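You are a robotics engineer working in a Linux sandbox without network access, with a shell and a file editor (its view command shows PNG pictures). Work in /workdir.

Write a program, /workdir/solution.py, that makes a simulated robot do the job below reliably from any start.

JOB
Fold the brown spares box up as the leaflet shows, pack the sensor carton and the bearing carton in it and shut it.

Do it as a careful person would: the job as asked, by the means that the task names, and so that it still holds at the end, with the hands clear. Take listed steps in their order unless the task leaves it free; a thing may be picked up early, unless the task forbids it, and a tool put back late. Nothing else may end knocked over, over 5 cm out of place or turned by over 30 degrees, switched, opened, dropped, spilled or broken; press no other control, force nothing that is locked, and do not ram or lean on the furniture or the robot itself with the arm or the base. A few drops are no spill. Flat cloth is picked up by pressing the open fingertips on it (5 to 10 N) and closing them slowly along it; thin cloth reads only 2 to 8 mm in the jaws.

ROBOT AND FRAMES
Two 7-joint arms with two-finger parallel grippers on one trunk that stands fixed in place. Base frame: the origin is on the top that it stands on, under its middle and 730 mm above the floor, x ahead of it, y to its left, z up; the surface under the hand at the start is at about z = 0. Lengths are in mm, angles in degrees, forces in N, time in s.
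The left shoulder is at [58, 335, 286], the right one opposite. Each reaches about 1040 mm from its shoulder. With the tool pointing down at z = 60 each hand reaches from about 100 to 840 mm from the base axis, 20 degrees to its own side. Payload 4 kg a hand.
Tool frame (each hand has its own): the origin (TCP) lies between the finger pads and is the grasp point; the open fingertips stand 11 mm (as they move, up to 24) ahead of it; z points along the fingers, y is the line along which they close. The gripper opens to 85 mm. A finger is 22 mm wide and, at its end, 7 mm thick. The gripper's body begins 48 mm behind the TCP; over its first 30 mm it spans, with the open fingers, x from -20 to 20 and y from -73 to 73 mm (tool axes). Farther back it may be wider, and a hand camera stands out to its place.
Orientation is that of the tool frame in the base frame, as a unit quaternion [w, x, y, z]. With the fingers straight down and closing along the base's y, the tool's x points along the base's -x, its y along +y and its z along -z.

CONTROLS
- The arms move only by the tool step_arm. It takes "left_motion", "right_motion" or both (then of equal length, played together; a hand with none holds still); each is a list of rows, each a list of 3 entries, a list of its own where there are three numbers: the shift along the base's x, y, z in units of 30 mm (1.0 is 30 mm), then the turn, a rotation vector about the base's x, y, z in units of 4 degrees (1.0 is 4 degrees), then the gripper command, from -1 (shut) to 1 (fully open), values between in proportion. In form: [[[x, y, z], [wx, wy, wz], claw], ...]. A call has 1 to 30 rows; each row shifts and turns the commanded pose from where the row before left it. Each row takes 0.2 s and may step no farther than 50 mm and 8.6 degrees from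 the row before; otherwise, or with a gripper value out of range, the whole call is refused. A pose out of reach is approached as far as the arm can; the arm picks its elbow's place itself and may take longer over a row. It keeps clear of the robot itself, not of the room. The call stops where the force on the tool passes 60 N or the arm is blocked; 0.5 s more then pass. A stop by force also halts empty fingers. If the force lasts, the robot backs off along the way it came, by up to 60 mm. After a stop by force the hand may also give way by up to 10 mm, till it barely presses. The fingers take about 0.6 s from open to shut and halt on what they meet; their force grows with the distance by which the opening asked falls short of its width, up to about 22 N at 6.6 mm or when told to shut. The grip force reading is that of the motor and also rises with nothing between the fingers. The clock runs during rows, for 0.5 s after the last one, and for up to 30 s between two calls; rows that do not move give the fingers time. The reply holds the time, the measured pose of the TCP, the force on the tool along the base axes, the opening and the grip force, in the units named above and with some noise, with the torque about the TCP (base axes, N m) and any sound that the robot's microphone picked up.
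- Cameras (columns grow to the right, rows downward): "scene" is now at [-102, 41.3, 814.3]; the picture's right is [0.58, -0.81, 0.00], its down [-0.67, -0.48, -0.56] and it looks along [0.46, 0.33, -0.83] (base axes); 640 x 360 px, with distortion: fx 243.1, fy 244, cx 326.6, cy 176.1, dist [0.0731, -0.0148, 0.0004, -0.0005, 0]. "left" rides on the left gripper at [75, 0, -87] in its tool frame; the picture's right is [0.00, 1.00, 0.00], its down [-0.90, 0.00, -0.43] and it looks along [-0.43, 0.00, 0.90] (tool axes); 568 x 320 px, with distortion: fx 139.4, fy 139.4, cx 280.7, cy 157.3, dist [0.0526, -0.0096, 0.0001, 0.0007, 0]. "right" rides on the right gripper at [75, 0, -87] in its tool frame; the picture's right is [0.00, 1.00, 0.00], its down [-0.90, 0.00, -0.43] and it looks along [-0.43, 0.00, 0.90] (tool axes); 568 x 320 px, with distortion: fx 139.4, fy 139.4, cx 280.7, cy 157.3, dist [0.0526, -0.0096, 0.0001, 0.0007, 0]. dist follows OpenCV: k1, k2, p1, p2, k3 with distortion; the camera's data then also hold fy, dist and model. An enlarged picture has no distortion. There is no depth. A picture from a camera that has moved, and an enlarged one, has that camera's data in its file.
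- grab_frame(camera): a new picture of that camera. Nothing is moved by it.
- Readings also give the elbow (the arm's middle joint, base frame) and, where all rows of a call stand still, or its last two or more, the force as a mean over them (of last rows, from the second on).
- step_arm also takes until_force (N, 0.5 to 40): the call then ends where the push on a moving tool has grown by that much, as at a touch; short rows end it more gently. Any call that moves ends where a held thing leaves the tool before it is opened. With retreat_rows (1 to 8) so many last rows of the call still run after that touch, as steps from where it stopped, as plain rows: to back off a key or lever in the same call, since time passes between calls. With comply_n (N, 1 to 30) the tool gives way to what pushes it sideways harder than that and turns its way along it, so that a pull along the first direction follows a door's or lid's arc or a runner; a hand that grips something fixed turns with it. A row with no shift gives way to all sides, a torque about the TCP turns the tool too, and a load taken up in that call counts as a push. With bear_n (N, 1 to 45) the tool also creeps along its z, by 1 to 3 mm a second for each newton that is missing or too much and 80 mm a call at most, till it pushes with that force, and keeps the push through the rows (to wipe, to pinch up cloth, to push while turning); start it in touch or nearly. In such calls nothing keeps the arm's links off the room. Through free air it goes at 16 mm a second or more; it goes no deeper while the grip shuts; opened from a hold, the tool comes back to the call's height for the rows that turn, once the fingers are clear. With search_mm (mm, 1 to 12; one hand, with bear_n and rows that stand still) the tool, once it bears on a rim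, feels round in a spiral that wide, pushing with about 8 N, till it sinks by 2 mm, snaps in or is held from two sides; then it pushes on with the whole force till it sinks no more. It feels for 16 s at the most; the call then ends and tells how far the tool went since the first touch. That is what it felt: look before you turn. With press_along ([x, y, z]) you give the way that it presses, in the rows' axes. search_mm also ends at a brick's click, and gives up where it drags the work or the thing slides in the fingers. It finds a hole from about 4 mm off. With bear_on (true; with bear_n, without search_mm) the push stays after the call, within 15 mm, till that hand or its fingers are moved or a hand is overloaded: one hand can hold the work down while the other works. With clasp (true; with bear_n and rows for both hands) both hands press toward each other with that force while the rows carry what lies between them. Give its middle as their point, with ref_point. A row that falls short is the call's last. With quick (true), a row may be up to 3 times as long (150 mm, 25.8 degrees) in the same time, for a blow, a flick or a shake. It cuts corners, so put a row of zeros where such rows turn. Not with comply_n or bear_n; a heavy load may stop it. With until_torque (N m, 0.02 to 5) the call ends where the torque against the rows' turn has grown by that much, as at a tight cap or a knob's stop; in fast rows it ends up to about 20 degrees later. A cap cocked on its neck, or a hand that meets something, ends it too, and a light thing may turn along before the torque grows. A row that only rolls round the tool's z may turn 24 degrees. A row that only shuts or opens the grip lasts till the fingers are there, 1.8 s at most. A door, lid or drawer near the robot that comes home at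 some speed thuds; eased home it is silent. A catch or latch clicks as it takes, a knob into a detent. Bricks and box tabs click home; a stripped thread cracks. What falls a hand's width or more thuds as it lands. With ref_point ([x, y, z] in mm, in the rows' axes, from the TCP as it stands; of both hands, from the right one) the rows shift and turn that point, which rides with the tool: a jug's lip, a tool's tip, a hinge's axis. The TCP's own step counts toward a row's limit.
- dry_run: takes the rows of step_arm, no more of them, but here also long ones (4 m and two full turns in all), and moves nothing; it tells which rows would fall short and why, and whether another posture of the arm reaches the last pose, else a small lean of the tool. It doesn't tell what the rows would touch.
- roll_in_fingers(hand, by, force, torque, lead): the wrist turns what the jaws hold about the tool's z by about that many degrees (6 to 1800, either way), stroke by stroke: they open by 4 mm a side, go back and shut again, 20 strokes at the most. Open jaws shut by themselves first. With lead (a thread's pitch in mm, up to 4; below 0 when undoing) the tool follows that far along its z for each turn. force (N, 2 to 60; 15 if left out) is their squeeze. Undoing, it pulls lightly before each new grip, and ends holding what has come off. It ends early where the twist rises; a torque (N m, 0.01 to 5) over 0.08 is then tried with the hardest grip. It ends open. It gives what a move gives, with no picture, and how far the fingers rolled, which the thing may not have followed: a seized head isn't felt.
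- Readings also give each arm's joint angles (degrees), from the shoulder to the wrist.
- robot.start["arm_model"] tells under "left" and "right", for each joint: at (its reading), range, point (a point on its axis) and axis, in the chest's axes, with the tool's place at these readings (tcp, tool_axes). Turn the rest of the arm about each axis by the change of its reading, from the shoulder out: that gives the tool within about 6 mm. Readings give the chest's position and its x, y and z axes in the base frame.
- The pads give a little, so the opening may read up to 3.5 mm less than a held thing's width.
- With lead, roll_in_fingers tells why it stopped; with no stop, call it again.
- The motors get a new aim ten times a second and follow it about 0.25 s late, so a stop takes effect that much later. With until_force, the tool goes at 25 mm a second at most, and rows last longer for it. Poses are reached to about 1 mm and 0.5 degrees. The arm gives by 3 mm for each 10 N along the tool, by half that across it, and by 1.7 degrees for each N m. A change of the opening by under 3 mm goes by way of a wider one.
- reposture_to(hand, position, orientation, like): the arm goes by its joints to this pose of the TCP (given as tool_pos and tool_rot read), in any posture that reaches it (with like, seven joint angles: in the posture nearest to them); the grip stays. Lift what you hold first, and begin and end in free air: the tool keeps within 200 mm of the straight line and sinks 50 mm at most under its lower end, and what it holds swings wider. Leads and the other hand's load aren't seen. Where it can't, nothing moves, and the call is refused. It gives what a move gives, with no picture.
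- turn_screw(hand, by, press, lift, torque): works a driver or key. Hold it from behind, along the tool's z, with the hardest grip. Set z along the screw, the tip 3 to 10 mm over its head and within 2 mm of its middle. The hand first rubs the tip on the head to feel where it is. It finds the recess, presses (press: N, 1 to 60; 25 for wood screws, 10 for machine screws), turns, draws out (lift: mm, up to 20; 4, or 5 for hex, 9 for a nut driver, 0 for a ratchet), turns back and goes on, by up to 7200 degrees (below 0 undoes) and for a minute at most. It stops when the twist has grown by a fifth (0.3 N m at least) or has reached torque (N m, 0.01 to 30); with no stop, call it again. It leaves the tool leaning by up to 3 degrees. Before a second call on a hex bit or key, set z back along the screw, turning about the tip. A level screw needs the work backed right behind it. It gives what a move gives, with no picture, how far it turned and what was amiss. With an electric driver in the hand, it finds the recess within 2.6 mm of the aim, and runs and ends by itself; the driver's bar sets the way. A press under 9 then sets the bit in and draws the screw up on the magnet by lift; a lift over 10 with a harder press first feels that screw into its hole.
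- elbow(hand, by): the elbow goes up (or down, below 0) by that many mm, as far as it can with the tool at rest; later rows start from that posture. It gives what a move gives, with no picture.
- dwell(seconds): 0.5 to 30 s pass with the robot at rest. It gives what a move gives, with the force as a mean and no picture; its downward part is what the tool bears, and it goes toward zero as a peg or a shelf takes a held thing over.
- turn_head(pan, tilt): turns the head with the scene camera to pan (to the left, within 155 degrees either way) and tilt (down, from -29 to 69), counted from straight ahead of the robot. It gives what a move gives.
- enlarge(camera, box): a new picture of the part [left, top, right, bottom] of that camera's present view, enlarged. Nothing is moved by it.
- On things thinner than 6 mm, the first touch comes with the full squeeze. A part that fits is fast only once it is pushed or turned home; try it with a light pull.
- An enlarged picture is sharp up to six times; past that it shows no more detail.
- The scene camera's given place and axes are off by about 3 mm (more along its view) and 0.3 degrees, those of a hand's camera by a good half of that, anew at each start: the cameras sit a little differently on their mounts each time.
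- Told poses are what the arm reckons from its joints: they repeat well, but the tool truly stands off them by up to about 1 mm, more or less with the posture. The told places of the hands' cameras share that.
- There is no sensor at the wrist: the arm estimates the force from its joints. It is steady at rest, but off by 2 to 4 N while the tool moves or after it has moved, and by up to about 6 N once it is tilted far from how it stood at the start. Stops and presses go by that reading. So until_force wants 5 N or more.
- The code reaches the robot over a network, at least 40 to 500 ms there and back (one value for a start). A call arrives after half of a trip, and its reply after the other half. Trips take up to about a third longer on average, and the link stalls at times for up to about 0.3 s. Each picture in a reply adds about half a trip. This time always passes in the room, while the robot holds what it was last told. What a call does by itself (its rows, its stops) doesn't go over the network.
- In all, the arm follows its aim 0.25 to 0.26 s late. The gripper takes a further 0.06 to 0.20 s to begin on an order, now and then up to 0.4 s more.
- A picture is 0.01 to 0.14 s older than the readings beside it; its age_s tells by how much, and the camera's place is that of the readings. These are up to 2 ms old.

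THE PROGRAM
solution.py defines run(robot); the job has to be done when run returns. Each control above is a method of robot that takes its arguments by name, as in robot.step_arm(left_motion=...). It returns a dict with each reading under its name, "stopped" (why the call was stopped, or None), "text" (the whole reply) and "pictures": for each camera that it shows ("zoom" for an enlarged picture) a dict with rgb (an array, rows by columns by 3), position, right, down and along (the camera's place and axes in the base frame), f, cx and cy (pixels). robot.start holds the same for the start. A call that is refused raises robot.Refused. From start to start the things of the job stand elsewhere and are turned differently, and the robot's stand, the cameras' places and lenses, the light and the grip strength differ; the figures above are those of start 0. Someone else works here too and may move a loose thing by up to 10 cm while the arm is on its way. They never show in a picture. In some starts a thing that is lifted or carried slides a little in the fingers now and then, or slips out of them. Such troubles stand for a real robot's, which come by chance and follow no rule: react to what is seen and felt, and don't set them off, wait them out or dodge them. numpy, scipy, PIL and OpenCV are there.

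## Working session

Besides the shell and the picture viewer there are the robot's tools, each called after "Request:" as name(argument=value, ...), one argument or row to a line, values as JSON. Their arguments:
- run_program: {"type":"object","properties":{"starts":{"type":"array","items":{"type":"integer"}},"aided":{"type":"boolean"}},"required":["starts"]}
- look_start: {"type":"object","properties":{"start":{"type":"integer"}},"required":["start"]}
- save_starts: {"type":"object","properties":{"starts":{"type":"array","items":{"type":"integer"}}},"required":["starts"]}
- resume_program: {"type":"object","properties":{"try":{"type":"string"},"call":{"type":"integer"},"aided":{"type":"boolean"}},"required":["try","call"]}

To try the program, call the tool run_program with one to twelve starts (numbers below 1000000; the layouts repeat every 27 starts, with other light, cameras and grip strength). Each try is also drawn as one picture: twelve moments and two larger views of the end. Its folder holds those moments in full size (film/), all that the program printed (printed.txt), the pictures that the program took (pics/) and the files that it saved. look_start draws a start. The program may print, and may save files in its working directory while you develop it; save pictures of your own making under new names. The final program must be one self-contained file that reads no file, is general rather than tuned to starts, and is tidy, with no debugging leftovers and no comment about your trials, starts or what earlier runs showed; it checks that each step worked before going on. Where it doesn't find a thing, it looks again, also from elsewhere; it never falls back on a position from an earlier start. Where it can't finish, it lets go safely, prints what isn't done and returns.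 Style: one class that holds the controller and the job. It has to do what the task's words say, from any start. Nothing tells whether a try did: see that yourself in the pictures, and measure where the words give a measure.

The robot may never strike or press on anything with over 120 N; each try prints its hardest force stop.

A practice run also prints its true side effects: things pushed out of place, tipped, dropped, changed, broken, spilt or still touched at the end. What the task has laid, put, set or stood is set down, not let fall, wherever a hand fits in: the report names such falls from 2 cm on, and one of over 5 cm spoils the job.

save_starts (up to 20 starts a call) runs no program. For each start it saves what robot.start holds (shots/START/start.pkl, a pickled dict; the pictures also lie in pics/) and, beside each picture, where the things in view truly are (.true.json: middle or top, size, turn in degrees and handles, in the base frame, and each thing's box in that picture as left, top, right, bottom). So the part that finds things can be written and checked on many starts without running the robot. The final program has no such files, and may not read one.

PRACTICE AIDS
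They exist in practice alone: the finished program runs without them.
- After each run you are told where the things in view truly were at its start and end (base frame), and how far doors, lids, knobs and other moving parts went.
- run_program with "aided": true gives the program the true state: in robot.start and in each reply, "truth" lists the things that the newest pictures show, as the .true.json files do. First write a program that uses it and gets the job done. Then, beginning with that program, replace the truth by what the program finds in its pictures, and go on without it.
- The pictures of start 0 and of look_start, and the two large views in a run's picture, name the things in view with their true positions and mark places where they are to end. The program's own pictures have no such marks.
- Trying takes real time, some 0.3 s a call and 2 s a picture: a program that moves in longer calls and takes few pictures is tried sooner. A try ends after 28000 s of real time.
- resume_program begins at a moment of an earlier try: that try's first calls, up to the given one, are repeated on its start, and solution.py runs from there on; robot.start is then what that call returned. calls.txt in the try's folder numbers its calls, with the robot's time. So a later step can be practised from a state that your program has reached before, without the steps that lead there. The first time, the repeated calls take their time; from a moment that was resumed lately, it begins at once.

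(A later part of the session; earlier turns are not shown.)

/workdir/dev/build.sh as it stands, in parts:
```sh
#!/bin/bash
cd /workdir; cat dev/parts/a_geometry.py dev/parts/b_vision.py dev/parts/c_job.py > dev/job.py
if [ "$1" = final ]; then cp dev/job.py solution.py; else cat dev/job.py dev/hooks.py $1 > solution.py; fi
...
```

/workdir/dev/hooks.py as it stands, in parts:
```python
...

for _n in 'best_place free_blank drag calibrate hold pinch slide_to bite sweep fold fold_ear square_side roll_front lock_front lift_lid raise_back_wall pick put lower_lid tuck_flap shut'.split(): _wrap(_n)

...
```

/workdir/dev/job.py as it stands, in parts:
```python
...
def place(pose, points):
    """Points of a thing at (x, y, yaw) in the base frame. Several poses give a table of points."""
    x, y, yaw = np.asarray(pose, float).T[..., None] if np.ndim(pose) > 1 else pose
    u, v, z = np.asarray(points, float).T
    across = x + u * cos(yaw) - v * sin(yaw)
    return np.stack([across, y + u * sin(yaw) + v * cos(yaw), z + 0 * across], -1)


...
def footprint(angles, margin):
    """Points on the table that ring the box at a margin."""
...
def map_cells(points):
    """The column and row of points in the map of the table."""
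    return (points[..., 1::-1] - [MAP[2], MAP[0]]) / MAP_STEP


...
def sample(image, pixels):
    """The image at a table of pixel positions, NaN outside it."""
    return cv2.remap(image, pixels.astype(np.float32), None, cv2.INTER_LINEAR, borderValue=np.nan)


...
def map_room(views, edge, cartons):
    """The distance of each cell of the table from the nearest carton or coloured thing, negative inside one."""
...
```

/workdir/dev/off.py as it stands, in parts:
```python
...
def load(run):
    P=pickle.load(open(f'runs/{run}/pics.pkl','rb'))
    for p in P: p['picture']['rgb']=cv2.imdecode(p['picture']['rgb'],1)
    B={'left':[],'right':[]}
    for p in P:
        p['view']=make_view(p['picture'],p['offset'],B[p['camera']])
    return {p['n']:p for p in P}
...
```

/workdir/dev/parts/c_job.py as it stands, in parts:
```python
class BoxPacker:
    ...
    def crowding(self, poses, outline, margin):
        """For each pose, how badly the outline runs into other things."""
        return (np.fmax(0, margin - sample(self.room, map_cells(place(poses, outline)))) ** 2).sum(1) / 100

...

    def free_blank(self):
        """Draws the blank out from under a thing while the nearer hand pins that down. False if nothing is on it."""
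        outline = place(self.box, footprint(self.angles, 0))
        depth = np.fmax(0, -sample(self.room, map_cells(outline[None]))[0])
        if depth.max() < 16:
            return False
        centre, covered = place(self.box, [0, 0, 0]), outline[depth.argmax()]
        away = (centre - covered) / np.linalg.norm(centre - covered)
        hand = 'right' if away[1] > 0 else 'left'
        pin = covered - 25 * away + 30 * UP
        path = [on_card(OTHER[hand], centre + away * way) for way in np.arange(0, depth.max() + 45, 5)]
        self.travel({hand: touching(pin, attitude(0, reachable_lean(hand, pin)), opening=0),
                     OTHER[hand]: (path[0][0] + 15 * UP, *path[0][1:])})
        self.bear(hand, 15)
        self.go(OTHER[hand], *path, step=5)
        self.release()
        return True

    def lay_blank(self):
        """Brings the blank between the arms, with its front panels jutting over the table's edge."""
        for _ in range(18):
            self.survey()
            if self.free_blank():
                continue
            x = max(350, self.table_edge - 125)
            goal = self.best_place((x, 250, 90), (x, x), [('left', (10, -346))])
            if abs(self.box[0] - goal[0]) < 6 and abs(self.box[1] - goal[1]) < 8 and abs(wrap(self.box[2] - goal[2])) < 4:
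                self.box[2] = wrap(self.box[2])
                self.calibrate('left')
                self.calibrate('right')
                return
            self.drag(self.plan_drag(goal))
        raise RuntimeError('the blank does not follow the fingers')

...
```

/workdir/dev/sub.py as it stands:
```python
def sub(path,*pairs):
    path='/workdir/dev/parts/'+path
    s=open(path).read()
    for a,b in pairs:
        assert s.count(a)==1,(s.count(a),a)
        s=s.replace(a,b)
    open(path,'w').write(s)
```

```bash
cd /workdir && ls runs/041_start15/pics runs/034_start15 runs/042_start15; python3 - <<'E'
import json
for s in range(27):
    t=json.load(open(f'shots/{s}/pics/000_scene.true.json'))
    t=t if isinstance(t,list) else t.get('things',t)
    d={x['name']:x for x in t}
    b=d.get('brown spares box',{})
    sh=d.get('orange t-shirt',{})
    print(s, b.get('centre'), b.get('yaw'), b.get('tilt'), [ [round(c) for c in q] for q in sh.get('corners',[])], [ [round(c) for c in d[c]['centre']] for c in ('sensor carton','bearing carton') if c in d])
E
```

```text
runs/034_start15:
calls.txt
film
film.png
log.txt
pics
pics.pkl
printed.txt
solution.py

runs/041_start15/pics:
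000_left.json
000_left.png
000_right.json
000_right.png
000_scene.json
000_scene.png

runs/042_start15:
calls.txt
film
film.png
log.txt
pics
pics.pkl
printed.txt
solution.py
0 [349.0, 406.0, 2.0] 110.0 0 [[442, -277, 8], [434, 63, 16], [131, 96, 7], [169, -230, 14]] [[360, 631, 10], [250, 593, 10]]
1 [325.0, 319.0, 2.0] 103.0 0 [[442, -377, 8], [434, -37, 16], [131, -4, 7], [169, -330, 14]] [[428, 523, 10], [224, 538, 10]]
2 [311.0, 401.0, 2.0] 97.0 0 [[442, -277, 8], [434, 63, 16], [131, 96, 7], [169, -230, 14]] [[291, 626, 10], [135, 612, 10]]
3 [284.0, 398.0, 2.0] 126.0 0 [[442, -277, 8], [434, 63, 16], [131, 96, 7], [169, -230, 14]] [[299, 611, 10], [203, 598, 10]]
4 [266.0, 344.0, 2.0] 97.0 0 [[492, -327, 8], [484, 13, 16], [181, 46, 7], [219, -280, 14]] [[407, 539, 10], [196, 549, 10]]
5 [358.0, 335.0, 2.0] 70.0 0 [[492, -327, 8], [484, 13, 16], [181, 46, 7], [219, -280, 14]] [[413, 555, 10], [215, 561, 10]]
6 [238.0, 401.0, 2.0] 69.0 0 [[442, -277, 8], [434, 64, 16], [131, 96, 7], [169, -230, 14]] [[311, 572, 10], [225, 608, 10]]
7 [224.0, 334.0, 2.0] -123.0 0 [[442, -277, 8], [434, 64, 16], [131, 96, 7], [169, -230, 14]] [[122, 617, 10], [314, 647, 10]]
8 [385.0, 344.0, 2.0] -173.0 0 [[492, -327, 8], [484, 13, 16], [181, 46, 7], [219, -280, 14]] [[445, 574, 10], [247, 550, 10]]
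9 [336.0, 346.0, 2.0] 83.0 0 [[442, -377, 8], [434, -37, 16], [131, -4, 7], [169, -330, 14]] [[391, 533, 10], [199, 516, 10]]
10 [248.0, 264.0, 2.0] 63.0 0 [[442, -377, 8], [434, -37, 16], [131, -4, 7], [169, -330, 14]] [[341, 461, 10], [217, 521, 10]]
11 [320.0, 314.0, 2.0] 85.0 0 [[442, -377, 8], [434, -37, 16], [131, -4, 7], [169, -330, 14]] [[229, 518, 10], [396, 543, 10]]
12 [245.0, 293.0, 2.0] 53.0 0 [[442, -377, 8], [434, -37, 16], [131, -4, 7], [169, -330, 14]] [[373, 486, 10], [224, 504, 10]]
13 [341.0, 329.0, 2.0] 73.0 0 [[442, -377, 8], [434, -37, 16], [131, -4, 7], [169, -330, 14]] [[368, 504, 10], [264, 516, 10]]
14 [289.0, 302.0, 2.0] 69.0 0 [[442, -377, 8], [434, -36, 16], [131, -4, 7], [169, -330, 14]] [[373, 486, 10], [228, 516, 10]]
15 [353.0, 336.0, 2.0] -157.0 0 [[492, -227, 8], [484, 114, 16], [181, 146, 7], [219, -180, 14]] [[363, 630, 10], [222, 619, 10]]
16 [274.0, 430.0, 2.0] 97.0 0 [[442, -277, 8], [434, 63, 16], [131, 96, 7], [169, -230, 14]] [[383, 605, 10], [154, 602, 10]]
17 [236.0, 316.0, 2.0] 129.0 0 [[442, -377, 8], [434, -37, 16], [131, -4, 7], [169, -330, 14]] [[392, 507, 10], [184, 515, 10]]
18 [233.0, 321.0, 2.0] -140.0 0 [[442, -277, 8], [434, 63, 16], [131, 96, 7], [169, -230, 14]] [[351, 516, 10], [177, 593, 10]]
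19 [216.0, 183.0, 2.0] 103.0 0 [] [[346, 400, 10], [209, 412, 10]]
20 [287.0, 287.0, 2.0] 97.0 0 [[442, -377, 8], [434, -37, 16], [131, -4, 7], [169, -330, 14]] [[373, 516, 10], [244, 548, 10]]
21 [313.0, 411.0, 2.0] 90.0 0 [[442, -277, 8], [434, 63, 16], [131, 96, 7], [169, -230, 14]] [[125, 610, 10], [258, 617, 10]]
22 [304.0, 346.0, 2.0] 98.0 0 [[492, -327, 8], [484, 13, 16], [181, 46, 7], [219, -280, 14]] [[269, 534, 10], [168, 625, 10]]
23 [308.0, 391.0, 2.0] 118.0 0 [[442, -277, 8], [434, 63, 16], [131, 96, 7], [169, -230, 14]] [[215, 590, 10], [78, 609, 10]]
24 [298.0, 419.0, 2.0] 115.0 0 [[442, -277, 8], [434, 64, 16], [131, 96, 7], [169, -230, 14]] [[373, 620, 10], [174, 605, 10]]
25 [233.0, 223.0, 2.0] 139.0 0 [[442, -377, 8], [434, -37, 15], [132, -4, 9], [169, -330, 14]] [[359, 444, 10], [361, 539, 10]]
26 [245.0, 416.0, 2.0] 79.0 0 [[442, -277, 8], [434, 63, 16], [131, 96, 7], [169, -230, 14]] [[368, 609, 10], [191, 590, 10]]
```

View /workdir/runs/045_start15/film.png

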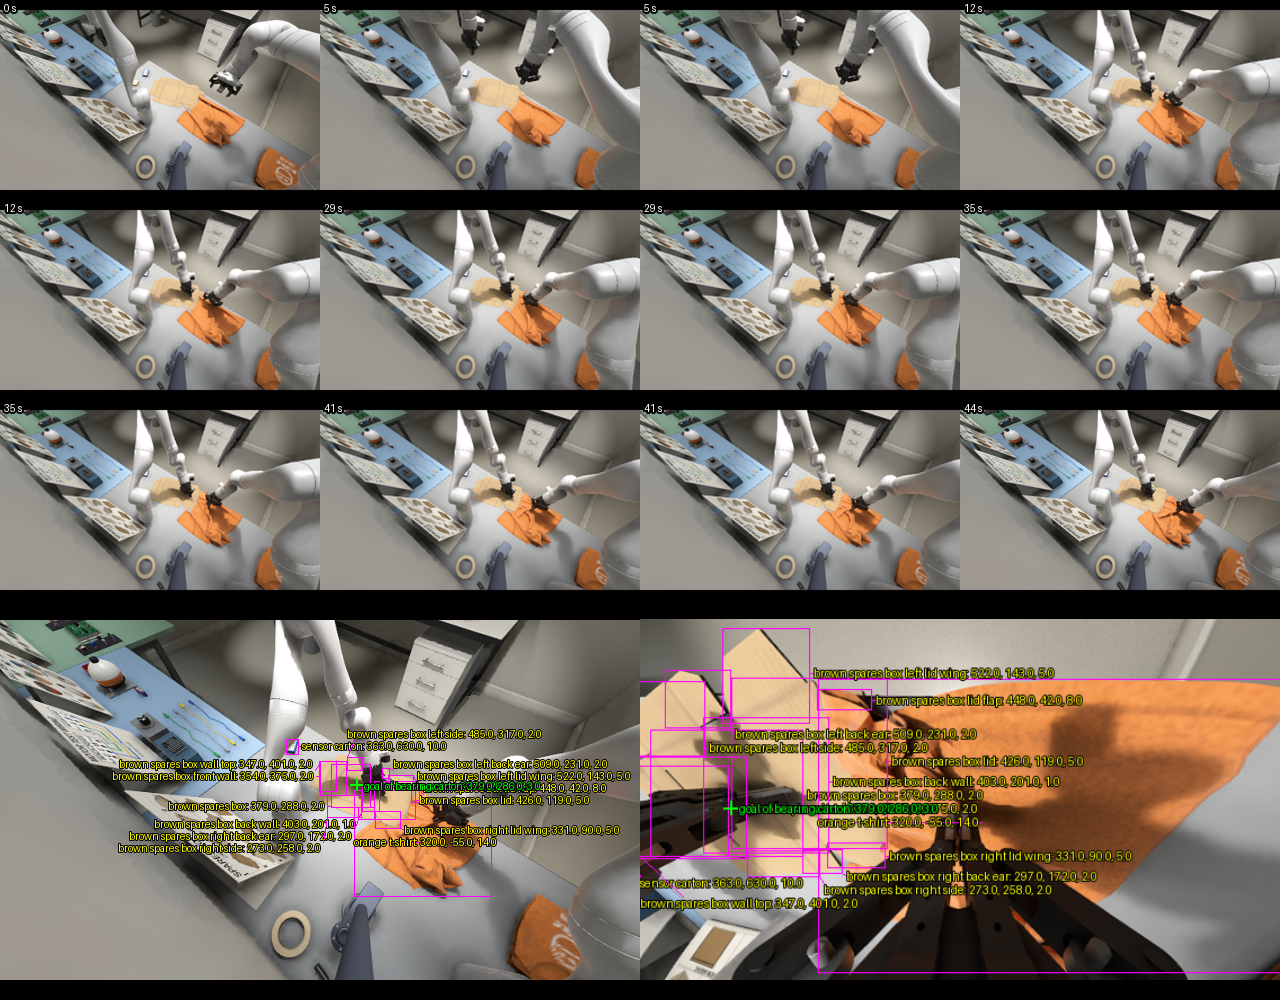

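```bash
cd /workdir && cat dev/off.py; cat > /tmp/cov.py <<'E'
exec(open('/workdir/dev/off.py').read())
import glob
for run in sorted(glob.glob('runs/03[4-8]_start*')+glob.glob('runs/04[23]_start*')):
    try: P=load(run)
    except Exception as e: print(run,e); continue
    S=[p for p in P if 'survey' in p['stack'] and p['control']=='grab_frame']
    out=[]
    for a,b in zip(S[0::2],S[1::2]):
        if b['true'] is None: continue
        views=[a['view'],b['view']]
        room=map_room(views,508,{})
        outline=place(b['true'],footprint({},0))
        out.append(round(float(np.fmax(0,-sample(room,map_cells(outline[None]))[0]).max())))
    print(run,out)
E
timeout 500 python3 /tmp/cov.py
```

```text
import sys,pickle; sys.path.insert(0,'dev')
exec(open('dev/parts/a_geometry.py').read()+open('dev/parts/b_vision.py').read())
np.set_printoptions(precision=1,suppress=True,linewidth=200)
def load(run):
    P=pickle.load(open(f'runs/{run}/pics.pkl','rb'))
    for p in P: p['picture']['rgb']=cv2.imdecode(p['picture']['rgb'],1)
    B={'left':[],'right':[]}
    for p in P:
        p['view']=make_view(p['picture'],p['offset'],B[p['camera']])
    return {p['n']:p for p in P}
def err(p,pose): return np.array([*unplace(p['true'],np.array([*pose[:2],0]))[:2],wrap(pose[2]-p['true'][2])])
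def undist(p):
    c=p['picture']; K=np.array([[c['f'],0,c['cx']-.5],[0,c.get('fy',c['f']),c['cy']-.5],[0,0,1]])
    return np.ascontiguousarray(cv2.undistort(c['rgb'],K,c.get('dist'))[...,::-1])
def draw(p,pose=None,angles=None,k=1,v=None):
    v=v or p['view']; im=cv2.resize(undist(p),None,fx=k,fy=k)
    pose=p['true'] if pose is None else pose; angles={**p['angles'],**p['trueangles']} if angles is None else angles
    m=match_outline(v,pose,angles,2)
    for c in cv2.findContours(silhouette(v,pose,angles,k).astype(np.uint8),cv2.RETR_LIST,cv2.CHAIN_APPROX_NONE)[0]: cv2.polylines(im,[c],True,(255,0,255),1)
    for q,s in zip(m.pixels,m.shift): cv2.circle(im,tuple(((q+.5)*k-.5).round().astype(int).tolist()),1,(0,255,0) if abs(s)<1 else (0,0,255),-1)
    cv2.putText(im,f"{p['n']} {p['camera']}",(4,14),0,.5,(0,255,255),1); return im
def sheet(ims,n,out='pics/g.png'):
    ims=[cv2.resize(i,ims[0].shape[1::-1]) for i in ims]; ims+=[ims[0]*0]*(-len(ims)%n)
    cv2.imwrite(out,np.vstack([np.hstack(ims[i:i+n]) for i in range(0,len(ims),n)]))
runs/034_start11 [Errno 2] No such file or directory: 'runs/runs/034_start11/pics.pkl'
runs/034_start15 [Errno 2] No such file or directory: 'runs/runs/034_start15/pics.pkl'
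runs/034_start19 [Errno 2] No such file or directory: 'runs/runs/034_start19/pics.pkl'
runs/034_start7 [Errno 2] No such file or directory: 'runs/runs/034_start7/pics.pkl'
runs/035_start7 [Errno 2] No such file or directory: 'runs/runs/035_start7/pics.pkl'
runs/036_start7 [Errno 2] No such file or directory: 'runs/runs/036_start7/pics.pkl'
runs/037_start0 [Errno 2] No such file or directory: 'runs/runs/037_start0/pics.pkl'
runs/037_start18 [Errno 2] No such file or directory: 'runs/runs/037_start18/pics.pkl'
runs/037_start19 [Errno 2] No such file or directory: 'runs/runs/037_start19/pics.pkl'
runs/037_start23 [Errno 2] No such file or directory: 'runs/runs/037_start23/pics.pkl'
runs/037_start25 [Errno 2] No such file or directory: 'runs/runs/037_start25/pics.pkl'
runs/037_start4 [Errno 2] No such file or directory: 'runs/runs/037_start4/pics.pkl'
runs/037_start6 [Errno 2] No such file or directory: 'runs/runs/037_start6/pics.pkl'
runs/037_start7 [Errno 2] No such file or directory: 'runs/runs/037_start7/pics.pkl'
runs/038_start0 [Errno 2] No such file or directory: 'runs/runs/038_start0/pics.pkl'
runs/038_start18 [Errno 2] No such file or directory: 'runs/runs/038_start18/pics.pkl'
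runs/038_start19 [Errno 2] No such file or directory: 'runs/runs/038_start19/pics.pkl'
runs/038_start25 [Errno 2] No such file or directory: 'runs/runs/038_start25/pics.pkl'
runs/038_start5 [Errno 2] No such file or directory: 'runs/runs/038_start5/pics.pkl'
runs/038_start6 [Errno 2] No such file or directory: 'runs/runs/038_start6/pics.pkl'
runs/042_start15 [Errno 2] No such file or directory: 'runs/runs/042_start15/pics.pkl'
runs/043_start15 [Errno 2] No such file or directory: 'runs/runs/043_start15/pics.pkl'
```

```bash
cd /workdir && sed -i "s/P=load(run)/P=list(load(run[5:]).values())/" /tmp/cov.py && timeout 550 python3 /tmp/cov.py 2>&1 | tail -30
```

```text
runs/034_start11 [0, 0, 0]
runs/034_start15 [42, 41, 44, 44, 54, 71, 73, 73, 72, 75]
runs/034_start19 [0, 0, 0]
runs/034_start7 [0, 0, 0, 0, 0, 0, 12, 0, 0]
runs/035_start7 []
runs/036_start7 []
runs/037_start0 [0, 0, 0]
runs/037_start18 [0, 0, 7, 13, 0, 0, 0, 0, 0, 0]
runs/037_start19 [0, 0]
runs/037_start23 [0, 0, 0]
runs/037_start25 [13, 0, 0, 0]
runs/037_start4 [0, 0]
runs/037_start6 [0, 0, 0]
runs/037_start7 [0, 0, 0, 0, 0, 0, 0, 0]
runs/038_start0 [0, 0, 0]
runs/038_start18 [0, 0, 6, 10, 0, 0, 0, 0]
runs/038_start19 [0, 0]
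runs/038_start25 [13, 0, 0, 0]
runs/038_start5 [0, 0, 0]
runs/038_start6 [0, 0, 0]
runs/042_start15 [42, 44, 45]
runs/043_start15 [42, 41, 40, 40, 40, 40, 41, 42, 42, 43, 41, 40, 44, 42, 43, 43, 45, 44, 43, 44, 45, 44]
```

```bash
cd /workdir && cp -r dev/parts dev/parts_045 && python3 - <<'E'
exec(open('dev/sub.py').read())
s=open('dev/parts/c_job.py').read()
a=s.index('    def free_blank(self):'); b=s.index('    def lay_blank(self):')
sub('c_job.py',(s[a:b],''),
("""            if self.free_blank():
                continue
""","""            if self.crowding(self.box[None], footprint(self.angles, 0), -25)[0]:
                raise RuntimeError('the blank is caught in something that would be dragged along')
"""))
E
sed -i "s/best_place free_blank drag/best_place drag/" dev/hooks.py && dev/build.sh; cat dev/fake.py | head -60
```

```text
import sys,pickle,traceback; sys.path.insert(0,'dev')
exec(open('dev/job.py').read())
from scipy.spatial import cKDTree
np.set_printoptions(precision=1,suppress=True,linewidth=200)
def boxpts(x,y,z): return np.stack(np.meshgrid(*[np.linspace(*r,max(2,int(abs(r[1]-r[0])/12)+1)) for r in (x,y,z)]),-1).reshape(-1,3)
cyl=np.array([(r*cos(a),r*sin(a),z) for z in range(-85,-360,-15) for r in [40 if z>-150 else 47] for a in range(0,360,20)])
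def hand(o): return np.vstack([boxpts((-11,11),(-o/2-8,o/2+8),(24,-20)),boxpts((-20,20),(-45-o/3,45+o/3),(-25,-85)),cyl,boxpts((40,100),(-22,22),(-87,-125)),boxpts((-35,-58),(-25,25),(-85,-130))])
class R:
    class Refused(Exception): pass
    def __init__(s):
        s.start=pickle.load(open('shots/11/start.pkl','rb')); s.r=dict(s.start); s.t=0; s.calls=0; s.worst={}; s.near={}
    def pose(s,h):
        q=s.r[h+'_tool_rot']; return np.array(s.r[h+'_tool_pos']),Rotation.from_quat([*q[1:],q[0]])
    def step_arm(s,**k):
        n=max(len(k.get(h+'_motion',[])) for h in HANDS); s.calls+=1; s.t+=0.5+0.2*n
        for i in range(n):
            for h in HANDS:
                if h+'_motion' not in k: continue
                d,w,g=k[h+'_motion'][i]
                assert np.linalg.norm(d)*30<=50 and np.linalg.norm(w)*4<=8.6 and abs(g)<=1,(d,w,g)
                p,Rm=s.pose(h); Rm=Rotation.from_rotvec(np.array(w)*4,degrees=True)*Rm; q=Rm.as_quat()
                s.r[h+'_tool_rot']=[q[3],*q[:3]]; p=s.r[h+'_tool_pos']=list(p+np.array(d)*30); s.r[h+'_gripper_width']=max(s.fakew*(h=='left' or s.tag=='raise_back_wall'),(g+1)*42.5)
                wr=np.array(p)-310*Rm.as_matrix()[:,2]; D=np.linalg.norm(wr-SHOULDER[h]); col=np.linalg.norm((wr-SHOULDER[OTHER[h]])[:2])
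                e=s.worst.setdefault((s.tag,h),[999,0,999,999,0]); rel=abs(wrap(camera_and_lean(Rm.as_matrix())[0]-azimuth(wr-SHOULDER[h])))
                e[:]=min(e[0],D),max(e[1],D),min(e[2],col),min(e[3],wr[0]),max(e[4],rel)
            A,B=[s.pose(h)[0]+s.pose(h)[1].apply(hand(s.r[h+'_gripper_width'])) for h in HANDS]
            d=cKDTree(A).query(B)[0].min(); key='/'.join([f.name for f in traceback.extract_stack() if f.name in vars(BoxPacker) and f.name not in('call','move','go','shift')])
            if d<s.near.get(key,(45,))[0]: s.near[key]=(round(d),*[unplace(s.job.box,s.pose(h)[0]).round() for h in HANDS])
        s.r['text']='heard: click'; return s.r
    def dwell(s,seconds): s.t+=seconds; return s.r
class F(BoxPacker):
    def view(s,c): s.robot.pics+=1
    def fit(s,v,g=({},)):
        g=g[0] if 'lid' in g[0] else ({'back wall':15 if not s.angles['back wall'] else 45} if 'back wall' in g[0] else g[-1])
        s.angles={**s.angles,**g}; return SimpleNamespace(angles=s.angles)
    def force(s,h): return np.array([5*SIGN[h],5,0])
    def locate(s,n):
        near=s.cartons.get(n); s.robot.fakew=CARTONS[n][0]-2
        return np.array([*near[:2],s.box[2]]) if near is not None else np.array([260,560,30.])
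for edge,Y in((458,250),(508,290))[:int(sys.argv[1]) if sys.argv[1:] else 2]:
    r=R(); r.fakew=0; r.pics=0; r.job=j=F(r); j.table_edge=edge; j.room=np.full((141,226),100,np.float32); j.box=np.array([300,330,200.]); r.tag='drag'
    find_carton=lambda *a:None; fit_box=lambda *a,**k:SimpleNamespace(share=0)
    for i in range(5):
        j.travel({h:(np.array([320,300+180.*g,340]),attitude(0),0) for h,g in SIGN.items()}); j.drag(j.plan_drag(np.array([max(350,edge-125),Y,90.])))
    j.travel({h:(np.array([320,300+180.*g,340]),attitude(0),0) for h,g in SIGN.items()})
    r.tag='cal'; j.calibrate('left'); j.calibrate('right')
    for n in 'fold_sides fold_front_ears fold_front fold_back_ears crease_lid raise_back_wall'.split():
        r.tag=n; r.fakew=9.7*(n in('fold_back_ears','raise_back_wall')); getattr(j,n)()
    r.tag='pack'; [j.pack(c) for c in CARTONS]; r.tag='shut'; r.fakew=0; j.shut(); print(round(r.t),r.calls,r.pics)
    print('; '.join(f'{k[0]} {k[1][0]} {np.round(v).astype(int).tolist()}' for k,v in r.worst.items() if v[0]<262 or v[1]>690 or v[2]<160 or v[3]<60 or v[4]>135))
    for k,v in r.near.items(): print('  ',k,*v)
```

Request:
run_program(
  starts=[27,28,29,30,33,34,35,36,37,39,40,41],
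  aided=true,
)

```text
start 27: the program ran to its end; ended at 946 s after 408 calls; force stops 0; side effects: none; picture: runs/046_start27/film.png
truly, at the start (base frame, mm): brown spares box middle [349.0, 406.0, 2.0], turned 110.0 degrees; sensor carton middle [360.0, 631.0, 10.0], turned 164.0 degrees; brown spares box inside top [347.0, 406.0, 3.0], turned 110.0 degrees; bearing carton middle [250.0, 593.0, 10.0], turned -62.0 degrees; brown spares box right front ear middle [398.0, 541.0, 2.0], turned to -0.0 degrees (shut 90.0, open 0.0); brown spares box inner wall middle [484.0, 455.0, 2.0], turned to -0.0 degrees (shut 90.0, open 0.0); brown spares box wall top middle [459.0, 446.0, 2.0], turned to -0.0 degrees (shut 90.0, open 0.0); brown spares box front wall middle [434.0, 437.0, 2.0], turned to -0.0 degrees (shut 90.0, open 0.0); brown spares box right side middle [311.0, 510.0, 2.0], turned to 0.0 degrees (shut 90.0, open 0.0); brown spares box left side middle [387.0, 303.0, 2.0], turned to 0.0 degrees (shut 90.0, open 0.0); brown spares box left back ear middle [302.0, 272.0, 2.0], turned to 0.0 degrees (shut 90.0, open 0.0); brown spares box left front ear middle [473.0, 334.0, 2.0], turned to -0.0 degrees (shut 90.0, open 0.0); orange t-shirt middle [265.0, -102.0, 13.0], its own corners (two of the hem, then the upper outer ends) [[434.0, 63.0, 16.0], [442.0, -277.0, 8.0], [223.0, -230.0, 1.0], [125.0, 86.0, 5.0]], the middle of its top edge [162.0, -194.0, 2.0], 55% lying open; brown spares box right back ear middle [227.0, 479.0, 2.0], turned to 0.0 degrees (shut 90.0, open 0.0); brown spares box left lid wing middle [216.0, 252.0, 2.0], turned to 0.0 degrees (shut 90.0, open 0.0); brown spares box back wall middle [264.0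, 375.0, 2.0], turned to -0.0 degrees (shut 90.0, open 0.0)
truly, at the end (base frame, mm): brown spares box middle [398.0, 259.0, 2.0], turned 106.0 degrees; sensor carton middle [421.0, 265.0, 13.0], turned 105.0 degrees; brown spares box inside top [396.0, 259.0, 3.0], turned 106.0 degrees; bearing carton middle [371.0, 254.0, 13.0], turned -75.0 degrees; brown spares box right lid wing middle [372.0, 334.0, 30.0], turned to 101.0 degrees (shut 90.0, open 0.0); brown spares box right back ear middle [320.0, 300.0, 25.0], turned to 89.4 degrees (shut 90.0, open 0.0); brown spares box lid middle [391.0, 257.0, 47.0], turned to 93.6 degrees (shut 90.0, open 0.0); brown spares box right side middle [374.0, 342.0, 25.0], turned to 90.1 degrees (shut 90.0, open 0.0); brown spares box left lid wing middle [415.0, 181.0, 30.0], turned to 97.1 degrees (shut 90.0, open 0.0); brown spares box left side middle [421.0, 176.0, 25.0], turned to 89.4 degrees (shut 90.0, open 0.0); brown spares box back wall middle [333.0, 241.0, 25.0], turned to 87.4 degrees (shut 90.0, open 0.0); brown spares box left back ear middle [353.0, 184.0, 25.0], turned to 89.4 degrees (shut 90.0, open 0.0); brown spares box wall top middle [459.0, 276.0, 49.0], turned to 87.4 degrees (shut 90.0, open 0.0); brown spares box inner wall middle [455.0, 275.0, 26.0], turned to 91.8 degrees (shut 90.0, open 0.0); brown spares box front wall middle [462.0, 277.0, 25.0], turned to 89.4 degrees (shut 90.0, open 0.0); orange t-shirt middle [265.0, -102.0, 13.0], its own corners (two of the hem, then the upper outer ends) [[434.0, 63.0, 15.0], [442.0, -277.0, 8.0], [223.0, -230.0, 1.0], [125.0, 86.0, 5.0]], the middle of its top edge [162.0, -194.0, 2.0], 55% lying open
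truly, parts that move: brown spares box right front ear turns from 90 (shut) to 0 (open) degrees: -0 at the start, -76.2 to 144.3 on the way, 89.6 at the end; brown spares box inner wall turns from 90 (shut) to 0 (open) degrees: -0 at the start, -0.8 to 108.8 on the way, 91.8 at the end; brown spares box wall top turns from 90 (shut) to 0 (open) degrees: -0 at the start, -1 to 98.2 on the way, 87.4 at the end; brown spares box front wall turns from 90 (shut) to 0 (open) degrees: -0 at the start, -0.1 to 90.6 on the way, 89.4 at the end; brown spares box right side turns from 90 (shut) to 0 (open) degrees: 0 at the start, 0 to 160.1 on the way, 90.1 at the end; brown spares box left side turns from 90 (shut) to 0 (open) degrees: 0 at the start, -0.1 to 159.2 on the way, 89.4 at the end; brown spares box left back ear turns from 90 (shut) to 0 (open) degrees: 0 at the start, -73.3 to 139.9 on the way, 89.4 at the end; brown spares box left front ear turns from 90 (shut) to 0 (open) degrees: -0 at the start, -73.3 to 144.4 on the way, 89.6 at the end
Stopped: the lid does not stay shut. Not done: shut the lid.
END 946.2 FW=89 WT=87 IW=92 BW=87 LID=94 FLA=86 LS=90 LFE=90 LBE=89 LW=101 RS=89 RFE=90 RBE=89 RW=97 @[397.8 259.  105.8] t0

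start 28: the program ran to its end; ended at 701 s after 338 calls; force stops 0; side effects: none; picture: runs/046_start28/film.png
truly, at the start (base frame, mm): brown spares box middle [325.0, 319.0, 2.0], turned 103.0 degrees; sensor carton middle [428.0, 523.0, 10.0], turned -90.0 degrees; brown spares box inside top [323.0, 318.0, 3.0], turned 103.0 degrees; bearing carton middle [224.0, 538.0, 10.0], turned -60.0 degrees; blue plug middle [199.0, 685.0, 6.0], turned -90.0 degrees; yellow plug middle [154.0, 695.0, 6.0], turned -90.0 degrees; grey plug middle [109.0, 682.0, 6.0], turned 90.0 degrees; green plug middle [64.0, 691.0, 6.0], turned -90.0 degrees; brown spares box left side middle [350.0, 211.0, 2.0], turned to 0.0 degrees (shut 90.0, open 0.0); brown spares box left back ear middle [263.0, 191.0, 2.0], turned to 0.0 degrees (shut 90.0, open 0.0); brown spares box left front ear middle [440.0, 233.0, 2.0], turned to -0.0 degrees (shut 90.0, open 0.0); brown spares box left lid wing middle [174.0, 181.0, 2.0], turned to 0.0 degrees (shut 90.0, open 0.0); orange t-shirt middle [265.0, -202.0, 13.0], its own corners (two of the hem, then the upper outer ends) [[434.0, -37.0, 16.0], [442.0, -377.0, 8.0], [223.0, -330.0, 1.0], [125.0, -14.0, 5.0]], the middle of its top edge [162.0, -294.0, 2.0], 55% lying open; brown spares box back wall middle [237.0, 298.0, 2.0], turned to -0.0 degrees (shut 90.0, open 0.0); brown spares box front wall middle [412.0, 339.0, 2.0], turned to -0.0 degrees (shut 90.0, open 0.0); brown spares box wall top middle [439.0, 346.0, 2.0], turned to -0.0 degrees (shut 90.0, open 0.0)
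truly, at the end (base frame, mm): brown spares box middle [389.0, 260.0, 2.0], turned 106.0 degrees; sensor carton middle [414.0, 266.0, 13.0], turned -75.0 degrees; brown spares box inside top [387.0, 259.0, 3.0], turned 106.0 degrees; bearing carton middle [363.0, 250.0, 13.0], turned -75.0 degrees; brown spares box right lid wing middle [363.0, 334.0, 30.0], turned to 101.0 degrees (shut 90.0, open 0.0); brown spares box right back ear middle [312.0, 300.0, 25.0], turned to 89.4 degrees (shut 90.0, open 0.0); brown spares box right side middle [365.0, 343.0, 25.0], turned to 90.6 degrees (shut 90.0, open 0.0); brown spares box lid middle [382.0, 258.0, 48.0], turned to 93.5 degrees (shut 90.0, open 0.0); brown spares box left lid wing middle [406.0, 181.0, 30.0], turned to 94.5 degrees (shut 90.0, open 0.0); brown spares box left side middle [412.0, 176.0, 25.0], turned to 89.4 degrees (shut 90.0, open 0.0); brown spares box back wall middle [324.0, 242.0, 25.0], turned to 87.4 degrees (shut 90.0, open 0.0); brown spares box left back ear middle [344.0, 185.0, 25.0], turned to 89.4 degrees (shut 90.0, open 0.0); brown spares box wall top middle [450.0, 277.0, 49.0], turned to 88.3 degrees (shut 90.0, open 0.0); brown spares box inner wall middle [446.0, 276.0, 26.0], turned to 90.8 degrees (shut 90.0, open 0.0); brown spares box front wall middle [453.0, 278.0, 25.0], turned to 89.4 degrees (shut 90.0, open 0.0); orange t-shirt middle [265.0, -202.0, 13.0], its own corners (two of the hem, then the upper outer ends) [[434.0, -37.0, 16.0], [442.0, -377.0, 8.0], [223.0, -330.0, 1.0], [125.0, -14.0, 5.0]], the middle of its top edge [162.0, -294.0, 2.0], 55% lying open
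truly, parts that move: brown spares box left side turns from 90 (shut) to 0 (open) degrees: 0 at the start, 0 to 159.4 on the way, 89.4 at the end; brown spares box left back ear turns from 90 (shut) to 0 (open) degrees: 0 at the start, -73.9 to 143.1 on the way, 89.4 at the end; brown spares box left front ear turns from 90 (shut) to 0 (open) degrees: -0 at the start, -74 to 142.7 on the way, 89.6 at the end; brown spares box left lid wing turns from 90 (shut) to 0 (open) degrees: 0 at the start, 0 to 172 on the way, 94.5 at the end; brown spares box back wall turns from 90 (shut) to 0 (open) degrees: -0 at the start, -0.2 to 90.6 on the way, 87.4 at the end; brown spares box front wall turns from 90 (shut) to 0 (open) degrees: -0 at the start, -0.1 to 90.7 on the way, 89.4 at the end; brown spares box wall top turns from 90 (shut) to 0 (open) degrees: -0 at the start, -0.9 to 98.7 on the way, 88.3 at the end; brown spares box right side turns from 90 (shut) to 0 (open) degrees: 0 at the start, 0 to 159.6 on the way, 90.6 at the end
The box is folded, packed and shut.
END 700.8 FW=89 WT=88 IW=91 BW=87 LID=94 FLA=86 LS=91 LFE=90 LBE=89 LW=101 RS=89 RFE=90 RBE=89 RW=94 @[388.8 260.  105.8] t0

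start 29: the program ran to its end; ended at 675 s after 369 calls; force stops 0; side effects: none; picture: runs/046_start29/film.png
truly, at the start (base frame, mm): brown spares box middle [311.0, 401.0, 2.0], turned 97.0 degrees; sensor carton middle [291.0, 626.0, 10.0], turned 7.0 degrees; brown spares box inside top [309.0, 401.0, 3.0], turned 97.0 degrees; bearing carton middle [135.0, 612.0, 10.0], turned 130.0 degrees; green plug middle [64.0, 791.0, 6.0], turned -90.0 degrees; grey plug middle [109.0, 782.0, 6.0], turned 90.0 degrees; yellow plug middle [154.0, 795.0, 6.0], turned -90.0 degrees; blue plug middle [199.0, 785.0, 6.0], turned -90.0 degrees; orange t-shirt middle [265.0, -102.0, 13.0], its own corners (two of the hem, then the upper outer ends) [[434.0, 63.0, 16.0], [442.0, -277.0, 8.0], [223.0, -230.0, 1.0], [125.0, 86.0, 5.0]], the middle of its top edge [162.0, -194.0, 2.0], 55% lying open; wiring chart middle [-194.0, 985.0, 133.0], turned 90.0 degrees; brown spares box left side middle [324.0, 292.0, 2.0], turned to 0.0 degrees (shut 90.0, open 0.0); brown spares box left front ear middle [415.0, 302.0, 2.0], turned to -0.0 degrees (shut 90.0, open 0.0); brown spares box left back ear middle [234.0, 281.0, 2.0], turned to 0.0 degrees (shut 90.0, open 0.0); brown spares box right lid wing middle [123.0, 479.0, 2.0], turned to 0.0 degrees (shut 90.0, open 0.0); brown spares box right back ear middle [209.0, 500.0, 2.0], turned to 0.0 degrees (shut 90.0, open 0.0); brown spares box left lid wing middle [145.0, 282.0, 2.0], turned to 0.0 degrees (shut 90.0, open 0.0)
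truly, at the end (base frame, mm): brown spares box middle [390.0, 255.0, 2.0], turned 106.0 degrees; sensor carton middle [410.0, 262.0, 13.0], turned -75.0 degrees; brown spares box inside top [389.0, 255.0, 3.0], turned 106.0 degrees; bearing carton middle [360.0, 249.0, 13.0], turned 105.0 degrees; brown spares box right lid wing middle [364.0, 330.0, 30.0], turned to 101.0 degrees (shut 90.0, open 0.0); brown spares box right back ear middle [313.0, 296.0, 25.0], turned to 89.4 degrees (shut 90.0, open 0.0); brown spares box right side middle [367.0, 339.0, 25.0], turned to 90.2 degrees (shut 90.0, open 0.0); brown spares box lid middle [383.0, 254.0, 48.0], turned to 93.5 degrees (shut 90.0, open 0.0); brown spares box left lid wing middle [408.0, 178.0, 30.0], turned to 97.4 degrees (shut 90.0, open 0.0); brown spares box left side middle [414.0, 172.0, 25.0], turned to 89.4 degrees (shut 90.0, open 0.0); brown spares box back wall middle [325.0, 237.0, 25.0], turned to 87.4 degrees (shut 90.0, open 0.0); brown spares box left back ear middle [346.0, 180.0, 25.0], turned to 89.4 degrees (shut 90.0, open 0.0); brown spares box wall top middle [451.0, 273.0, 49.0], turned to 89.0 degrees (shut 90.0, open 0.0); brown spares box inner wall middle [448.0, 272.0, 26.0], turned to 90.2 degrees (shut 90.0, open 0.0); brown spares box front wall middle [454.0, 274.0, 25.0], turned to 89.4 degrees (shut 90.0, open 0.0); orange t-shirt middle [265.0, -102.0, 13.0], its own corners (two of the hem, then the upper outer ends) [[434.0, 63.0, 16.0], [442.0, -277.0, 8.0], [223.0, -230.0, 1.0], [125.0, 86.0, 5.0]], the middle of its top edge [162.0, -194.0, 2.0], 55% lying open
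truly, parts that move: brown spares box left side turns from 90 (shut) to 0 (open) degrees: 0 at the start, -0.1 to 159.4 on the way, 89.4 at the end; brown spares box left front ear turns from 90 (shut) to 0 (open) degrees: -0 at the start, -73.9 to 145.2 on the way, 89.6 at the end; brown spares box left back ear turns from 90 (shut) to 0 (open) degrees: 0 at the start, -73.9 to 140.8 on the way, 89.4 at the end; brown spares box right lid wing turns from 90 (shut) to 0 (open) degrees: 0 at the start, 0 to 172 on the way, 101 at the end; brown spares box right back ear turns from 90 (shut) to 0 (open) degrees: 0 at the start, -75.3 to 152.1 on the way, 89.4 at the end; brown spares box left lid wing turns from 90 (shut) to 0 (open) degrees: 0 at the start, 0 to 172 on the way, 97.4 at the end; brown spares box right side turns from 90 (shut) to 0 (open) degrees: 0 at the start, 0 to 159.8 on the way, 90.2 at the end; brown spares box right front ear turns from 90 (shut) to 0 (open) degrees: -0 at the start, -75.3 to 148.5 on the way, 89.6 at the end
The box is folded, packed and shut.
END 675.2 FW=89 WT=89 IW=90 BW=87 LID=94 FLA=86 LS=90 LFE=90 LBE=89 LW=101 RS=89 RFE=90 RBE=89 RW=97 @[390.2 255.4 105.9] t0

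start 30: the program ran to its end; ended at 497 s after 234 calls; force stops 0; side effects: none; picture: runs/046_start30/film.png
truly, at the start (base frame, mm): brown spares box middle [284.0, 398.0, 2.0], turned 126.0 degrees; sensor carton middle [299.0, 611.0, 10.0], turned -108.0 degrees; brown spares box inside top [282.0, 397.0, 3.0], turned 126.0 degrees; bearing carton middle [203.0, 598.0, 10.0], turned 17.0 degrees; blue plug middle [199.0, 785.0, 6.0], turned -90.0 degrees; yellow plug middle [154.0, 795.0, 6.0], turned -90.0 degrees; grey plug middle [109.0, 782.0, 6.0], turned 90.0 degrees; green plug middle [64.0, 791.0, 6.0], turned -90.0 degrees; orange t-shirt middle [265.0, -102.0, 13.0], its own corners (two of the hem, then the upper outer ends) [[434.0, 63.0, 16.0], [442.0, -277.0, 8.0], [223.0, -230.0, 1.0], [125.0, 86.0, 5.0]], the middle of its top edge [162.0, -194.0, 2.0], 55% lying open; brown spares box right front ear middle [294.0, 541.0, 2.0], turned to -0.0 degrees (shut 90.0, open 0.0); brown spares box right side middle [219.0, 487.0, 2.0], turned to 0.0 degrees (shut 90.0, open 0.0); brown spares box left back ear middle [276.0, 256.0, 2.0], turned to 0.0 degrees (shut 90.0, open 0.0); brown spares box left lid wing middle [198.0, 212.0, 2.0], turned to 0.0 degrees (shut 90.0, open 0.0); brown spares box left side middle [348.0, 308.0, 2.0], turned to 0.0 degrees (shut 90.0, open 0.0); brown spares box right back ear middle [147.0, 434.0, 2.0], turned to 0.0 degrees (shut 90.0, open 0.0); brown spares box inner wall middle [400.0, 482.0, 2.0], turned to 0.0 degrees (shut 90.0, open 0.0)
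truly, at the end (base frame, mm): brown spares box middle [408.0, 273.0, 2.0], turned 95.0 degrees; sensor carton middle [299.0, 611.0, 10.0], turned -108.0 degrees; brown spares box inside top [406.0, 273.0, 3.0], turned 95.0 degrees; bearing carton middle [203.0, 598.0, 10.0], turned 17.0 degrees; brown spares box left back ear middle [346.0, 208.0, 25.0], turned to 82.0 degrees (shut 90.0, open 0.0); brown spares box back wall middle [318.0, 266.0, 2.0], turned to -0.1 degrees (shut 90.0, open 0.0); brown spares box lid middle [233.0, 259.0, 2.0], turned to 0.1 degrees (shut 90.0, open 0.0); brown spares box left lid wing middle [237.0, 181.0, 19.0], turned to 101.7 degrees (shut 90.0, open 0.0); brown spares box lid flap middle [163.0, 253.0, 18.0], turned to 61.9 degrees (shut 90.0, open 0.0); brown spares box right back ear middle [337.0, 328.0, 25.0], turned to 85.0 degrees (shut 90.0, open 0.0); brown spares box right lid wing middle [224.0, 337.0, 19.0], turned to 101.8 degrees (shut 90.0, open 0.0); brown spares box left side middle [415.0, 187.0, 25.0], turned to 90.1 degrees (shut 90.0, open 0.0); brown spares box right side middle [401.0, 360.0, 25.0], turned to 90.2 degrees (shut 90.0, open 0.0); brown spares box wall top middle [471.0, 279.0, 48.0], turned to 92.9 degrees (shut 90.0, open 0.0); brown spares box inner wall middle [467.0, 278.0, 25.0], turned to 86.3 degrees (shut 90.0, open 0.0); brown spares box front wall middle [474.0, 279.0, 25.0], turned to 89.4 degrees (shut 90.0, open 0.0)
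truly, parts that move: brown spares box right front ear turns from 90 (shut) to 0 (open) degrees: -0 at the start, -75.6 to 139.2 on the way, 89.6 at the end; brown spares box right side turns from 90 (shut) to 0 (open) degrees: 0 at the start, 0 to 159.9 on the way, 90.2 at the end; brown spares box left back ear turns from 90 (shut) to 0 (open) degrees: 0 at the start, -74.2 to 141.4 on the way, 82 at the end; brown spares box left lid wing turns from 90 (shut) to 0 (open) degrees: 0 at the start, 0 to 172 on the way, 101.7 at the end; brown spares box left side turns from 90 (shut) to 0 (open) degrees: 0 at the start, 0 to 159.5 on the way, 90.1 at the end; brown spares box right back ear turns from 90 (shut) to 0 (open) degrees: 0 at the start, -75.6 to 147.9 on the way, 85 at the end; brown spares box inner wall turns from 90 (shut) to 0 (open) degrees: 0 at the start, -1 to 108.8 on the way, 86.3 at the end; brown spares box front wall turns from 90 (shut) to 0 (open) degrees: -0 at the start, -0.1 to 90.8 on the way, 89.4 at the end
Stopped: the right hand could not get to its place. Not done: crease the wings and the flap, raise the back wall, pack the sensor carton, pack the bearing carton, shut the lid.
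END 496.7 FW=89 WT=93 IW=86 FLA=62 LS=90 LFE=90 LBE=85 LW=102 RS=90 RFE=90 RBE=82 RW=102 @[407.8 273.4  94.7] t0

start 33: the program ran to its end; ended at 681 s after 338 calls; force stops 0; side effects: none; picture: runs/046_start33/film.png
truly, at the start (base frame, mm): brown spares box middle [238.0, 401.0, 2.0], turned 69.0 degrees; sensor carton middle [311.0, 572.0, 10.0], turned 21.0 degrees; brown spares box inside top [236.0, 402.0, 3.0], turned 69.0 degrees; bearing carton middle [226.0, 608.0, 10.0], turned -111.0 degrees; blue plug middle [199.0, 785.0, 6.0], turned -90.0 degrees; brown spares box right lid wing middle [107.0, 558.0, 2.0], turned to 0.0 degrees (shut 90.0, open 0.0); grey plug middle [109.0, 782.0, 6.0], turned 90.0 degrees; yellow plug middle [154.0, 795.0, 6.0], turned -90.0 degrees; brown spares box right back ear middle [194.0, 536.0, 2.0], turned to 0.0 degrees (shut 90.0, open 0.0); orange t-shirt middle [265.0, -102.0, 13.0], its own corners (two of the hem, then the upper outer ends) [[434.0, 63.0, 16.0], [442.0, -277.0, 8.0], [223.0, -230.0, 1.0], [125.0, 86.0, 5.0]], the middle of its top edge [162.0, -194.0, 2.0], 55% lying open; green plug middle [64.0, 791.0, 6.0], turned -90.0 degrees; brown spares box right side middle [277.0, 504.0, 2.0], turned to 0.0 degrees (shut 90.0, open 0.0); brown spares box left front ear middle [285.0, 265.0, 2.0], turned to -0.0 degrees (shut 90.0, open 0.0); brown spares box lid middle [74.0, 464.0, 2.0], turned to -0.0 degrees (shut 90.0, open 0.0); brown spares box back wall middle [154.0, 433.0, 2.0], turned to -0.0 degrees (shut 90.0, open 0.0); brown spares box lid flap middle [-1.0, 493.0, 2.0], turned to 0.0 degrees (shut 90.0, open 0.0)
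truly, at the end (base frame, mm): brown spares box middle [391.0, 257.0, 2.0], turned 105.0 degrees; sensor carton middle [415.0, 262.0, 13.0], turned -76.0 degrees; brown spares box inside top [390.0, 257.0, 3.0], turned 105.0 degrees; bearing carton middle [366.0, 251.0, 13.0], turned -76.0 degrees; brown spares box right lid wing middle [367.0, 332.0, 31.0], turned to 101.0 degrees (shut 90.0, open 0.0); brown spares box right back ear middle [314.0, 299.0, 25.0], turned to 89.4 degrees (shut 90.0, open 0.0); brown spares box right side middle [369.0, 340.0, 25.0], turned to 90.5 degrees (shut 90.0, open 0.0); brown spares box lid middle [384.0, 255.0, 48.0], turned to 92.9 degrees (shut 90.0, open 0.0); brown spares box left lid wing middle [408.0, 179.0, 31.0], turned to 96.3 degrees (shut 90.0, open 0.0); brown spares box left side middle [413.0, 173.0, 25.0], turned to 89.2 degrees (shut 90.0, open 0.0); brown spares box back wall middle [326.0, 240.0, 25.0], turned to 87.4 degrees (shut 90.0, open 0.0); brown spares box left back ear middle [345.0, 182.0, 25.0], turned to 89.4 degrees (shut 90.0, open 0.0); brown spares box wall top middle [453.0, 273.0, 49.0], turned to 86.9 degrees (shut 90.0, open 0.0); brown spares box inner wall middle [449.0, 272.0, 26.0], turned to 92.2 degrees (shut 90.0, open 0.0); brown spares box front wall middle [456.0, 274.0, 25.0], turned to 89.4 degrees (shut 90.0, open 0.0); orange t-shirt middle [265.0, -102.0, 13.0], its own corners (two of the hem, then the upper outer ends) [[434.0, 63.0, 16.0], [442.0, -277.0, 8.0], [223.0, -230.0, 1.0], [125.0, 86.0, 5.0]], the middle of its top edge [162.0, -194.0, 2.0], 55% lying open
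truly, parts that move: brown spares box right lid wing turns from 90 (shut) to 0 (open) degrees: 0 at the start, 0 to 172 on the way, 101 at the end; brown spares box right back ear turns from 90 (shut) to 0 (open) degrees: 0 at the start, -75.8 to 153.9 on the way, 89.4 at the end; brown spares box right side turns from 90 (shut) to 0 (open) degrees: 0 at the start, 0 to 160 on the way, 90.5 at the end; brown spares box left front ear turns from 90 (shut) to 0 (open) degrees: -0 at the start, -73.7 to 147.7 on the way, 89.6 at the end; brown spares box lid turns from 90 (shut) to 0 (open) degrees: -0 at the start, -1.7 to 92.9 on the way, 92.9 at the end; brown spares box back wall turns from 90 (shut) to 0 (open) degrees: -0 at the start, -0.2 to 90.6 on the way, 87.4 at the end; brown spares box lid flap turns from 90 (shut) to 0 (open) degrees: 0 at the start, 0 to 112.3 on the way, 86.7 at the end; brown spares box right front ear turns from 90 (shut) to 0 (open) degrees: -0 at the start, -75.9 to 140.9 on the way, 89.6 at the end
The box is folded, packed and shut.
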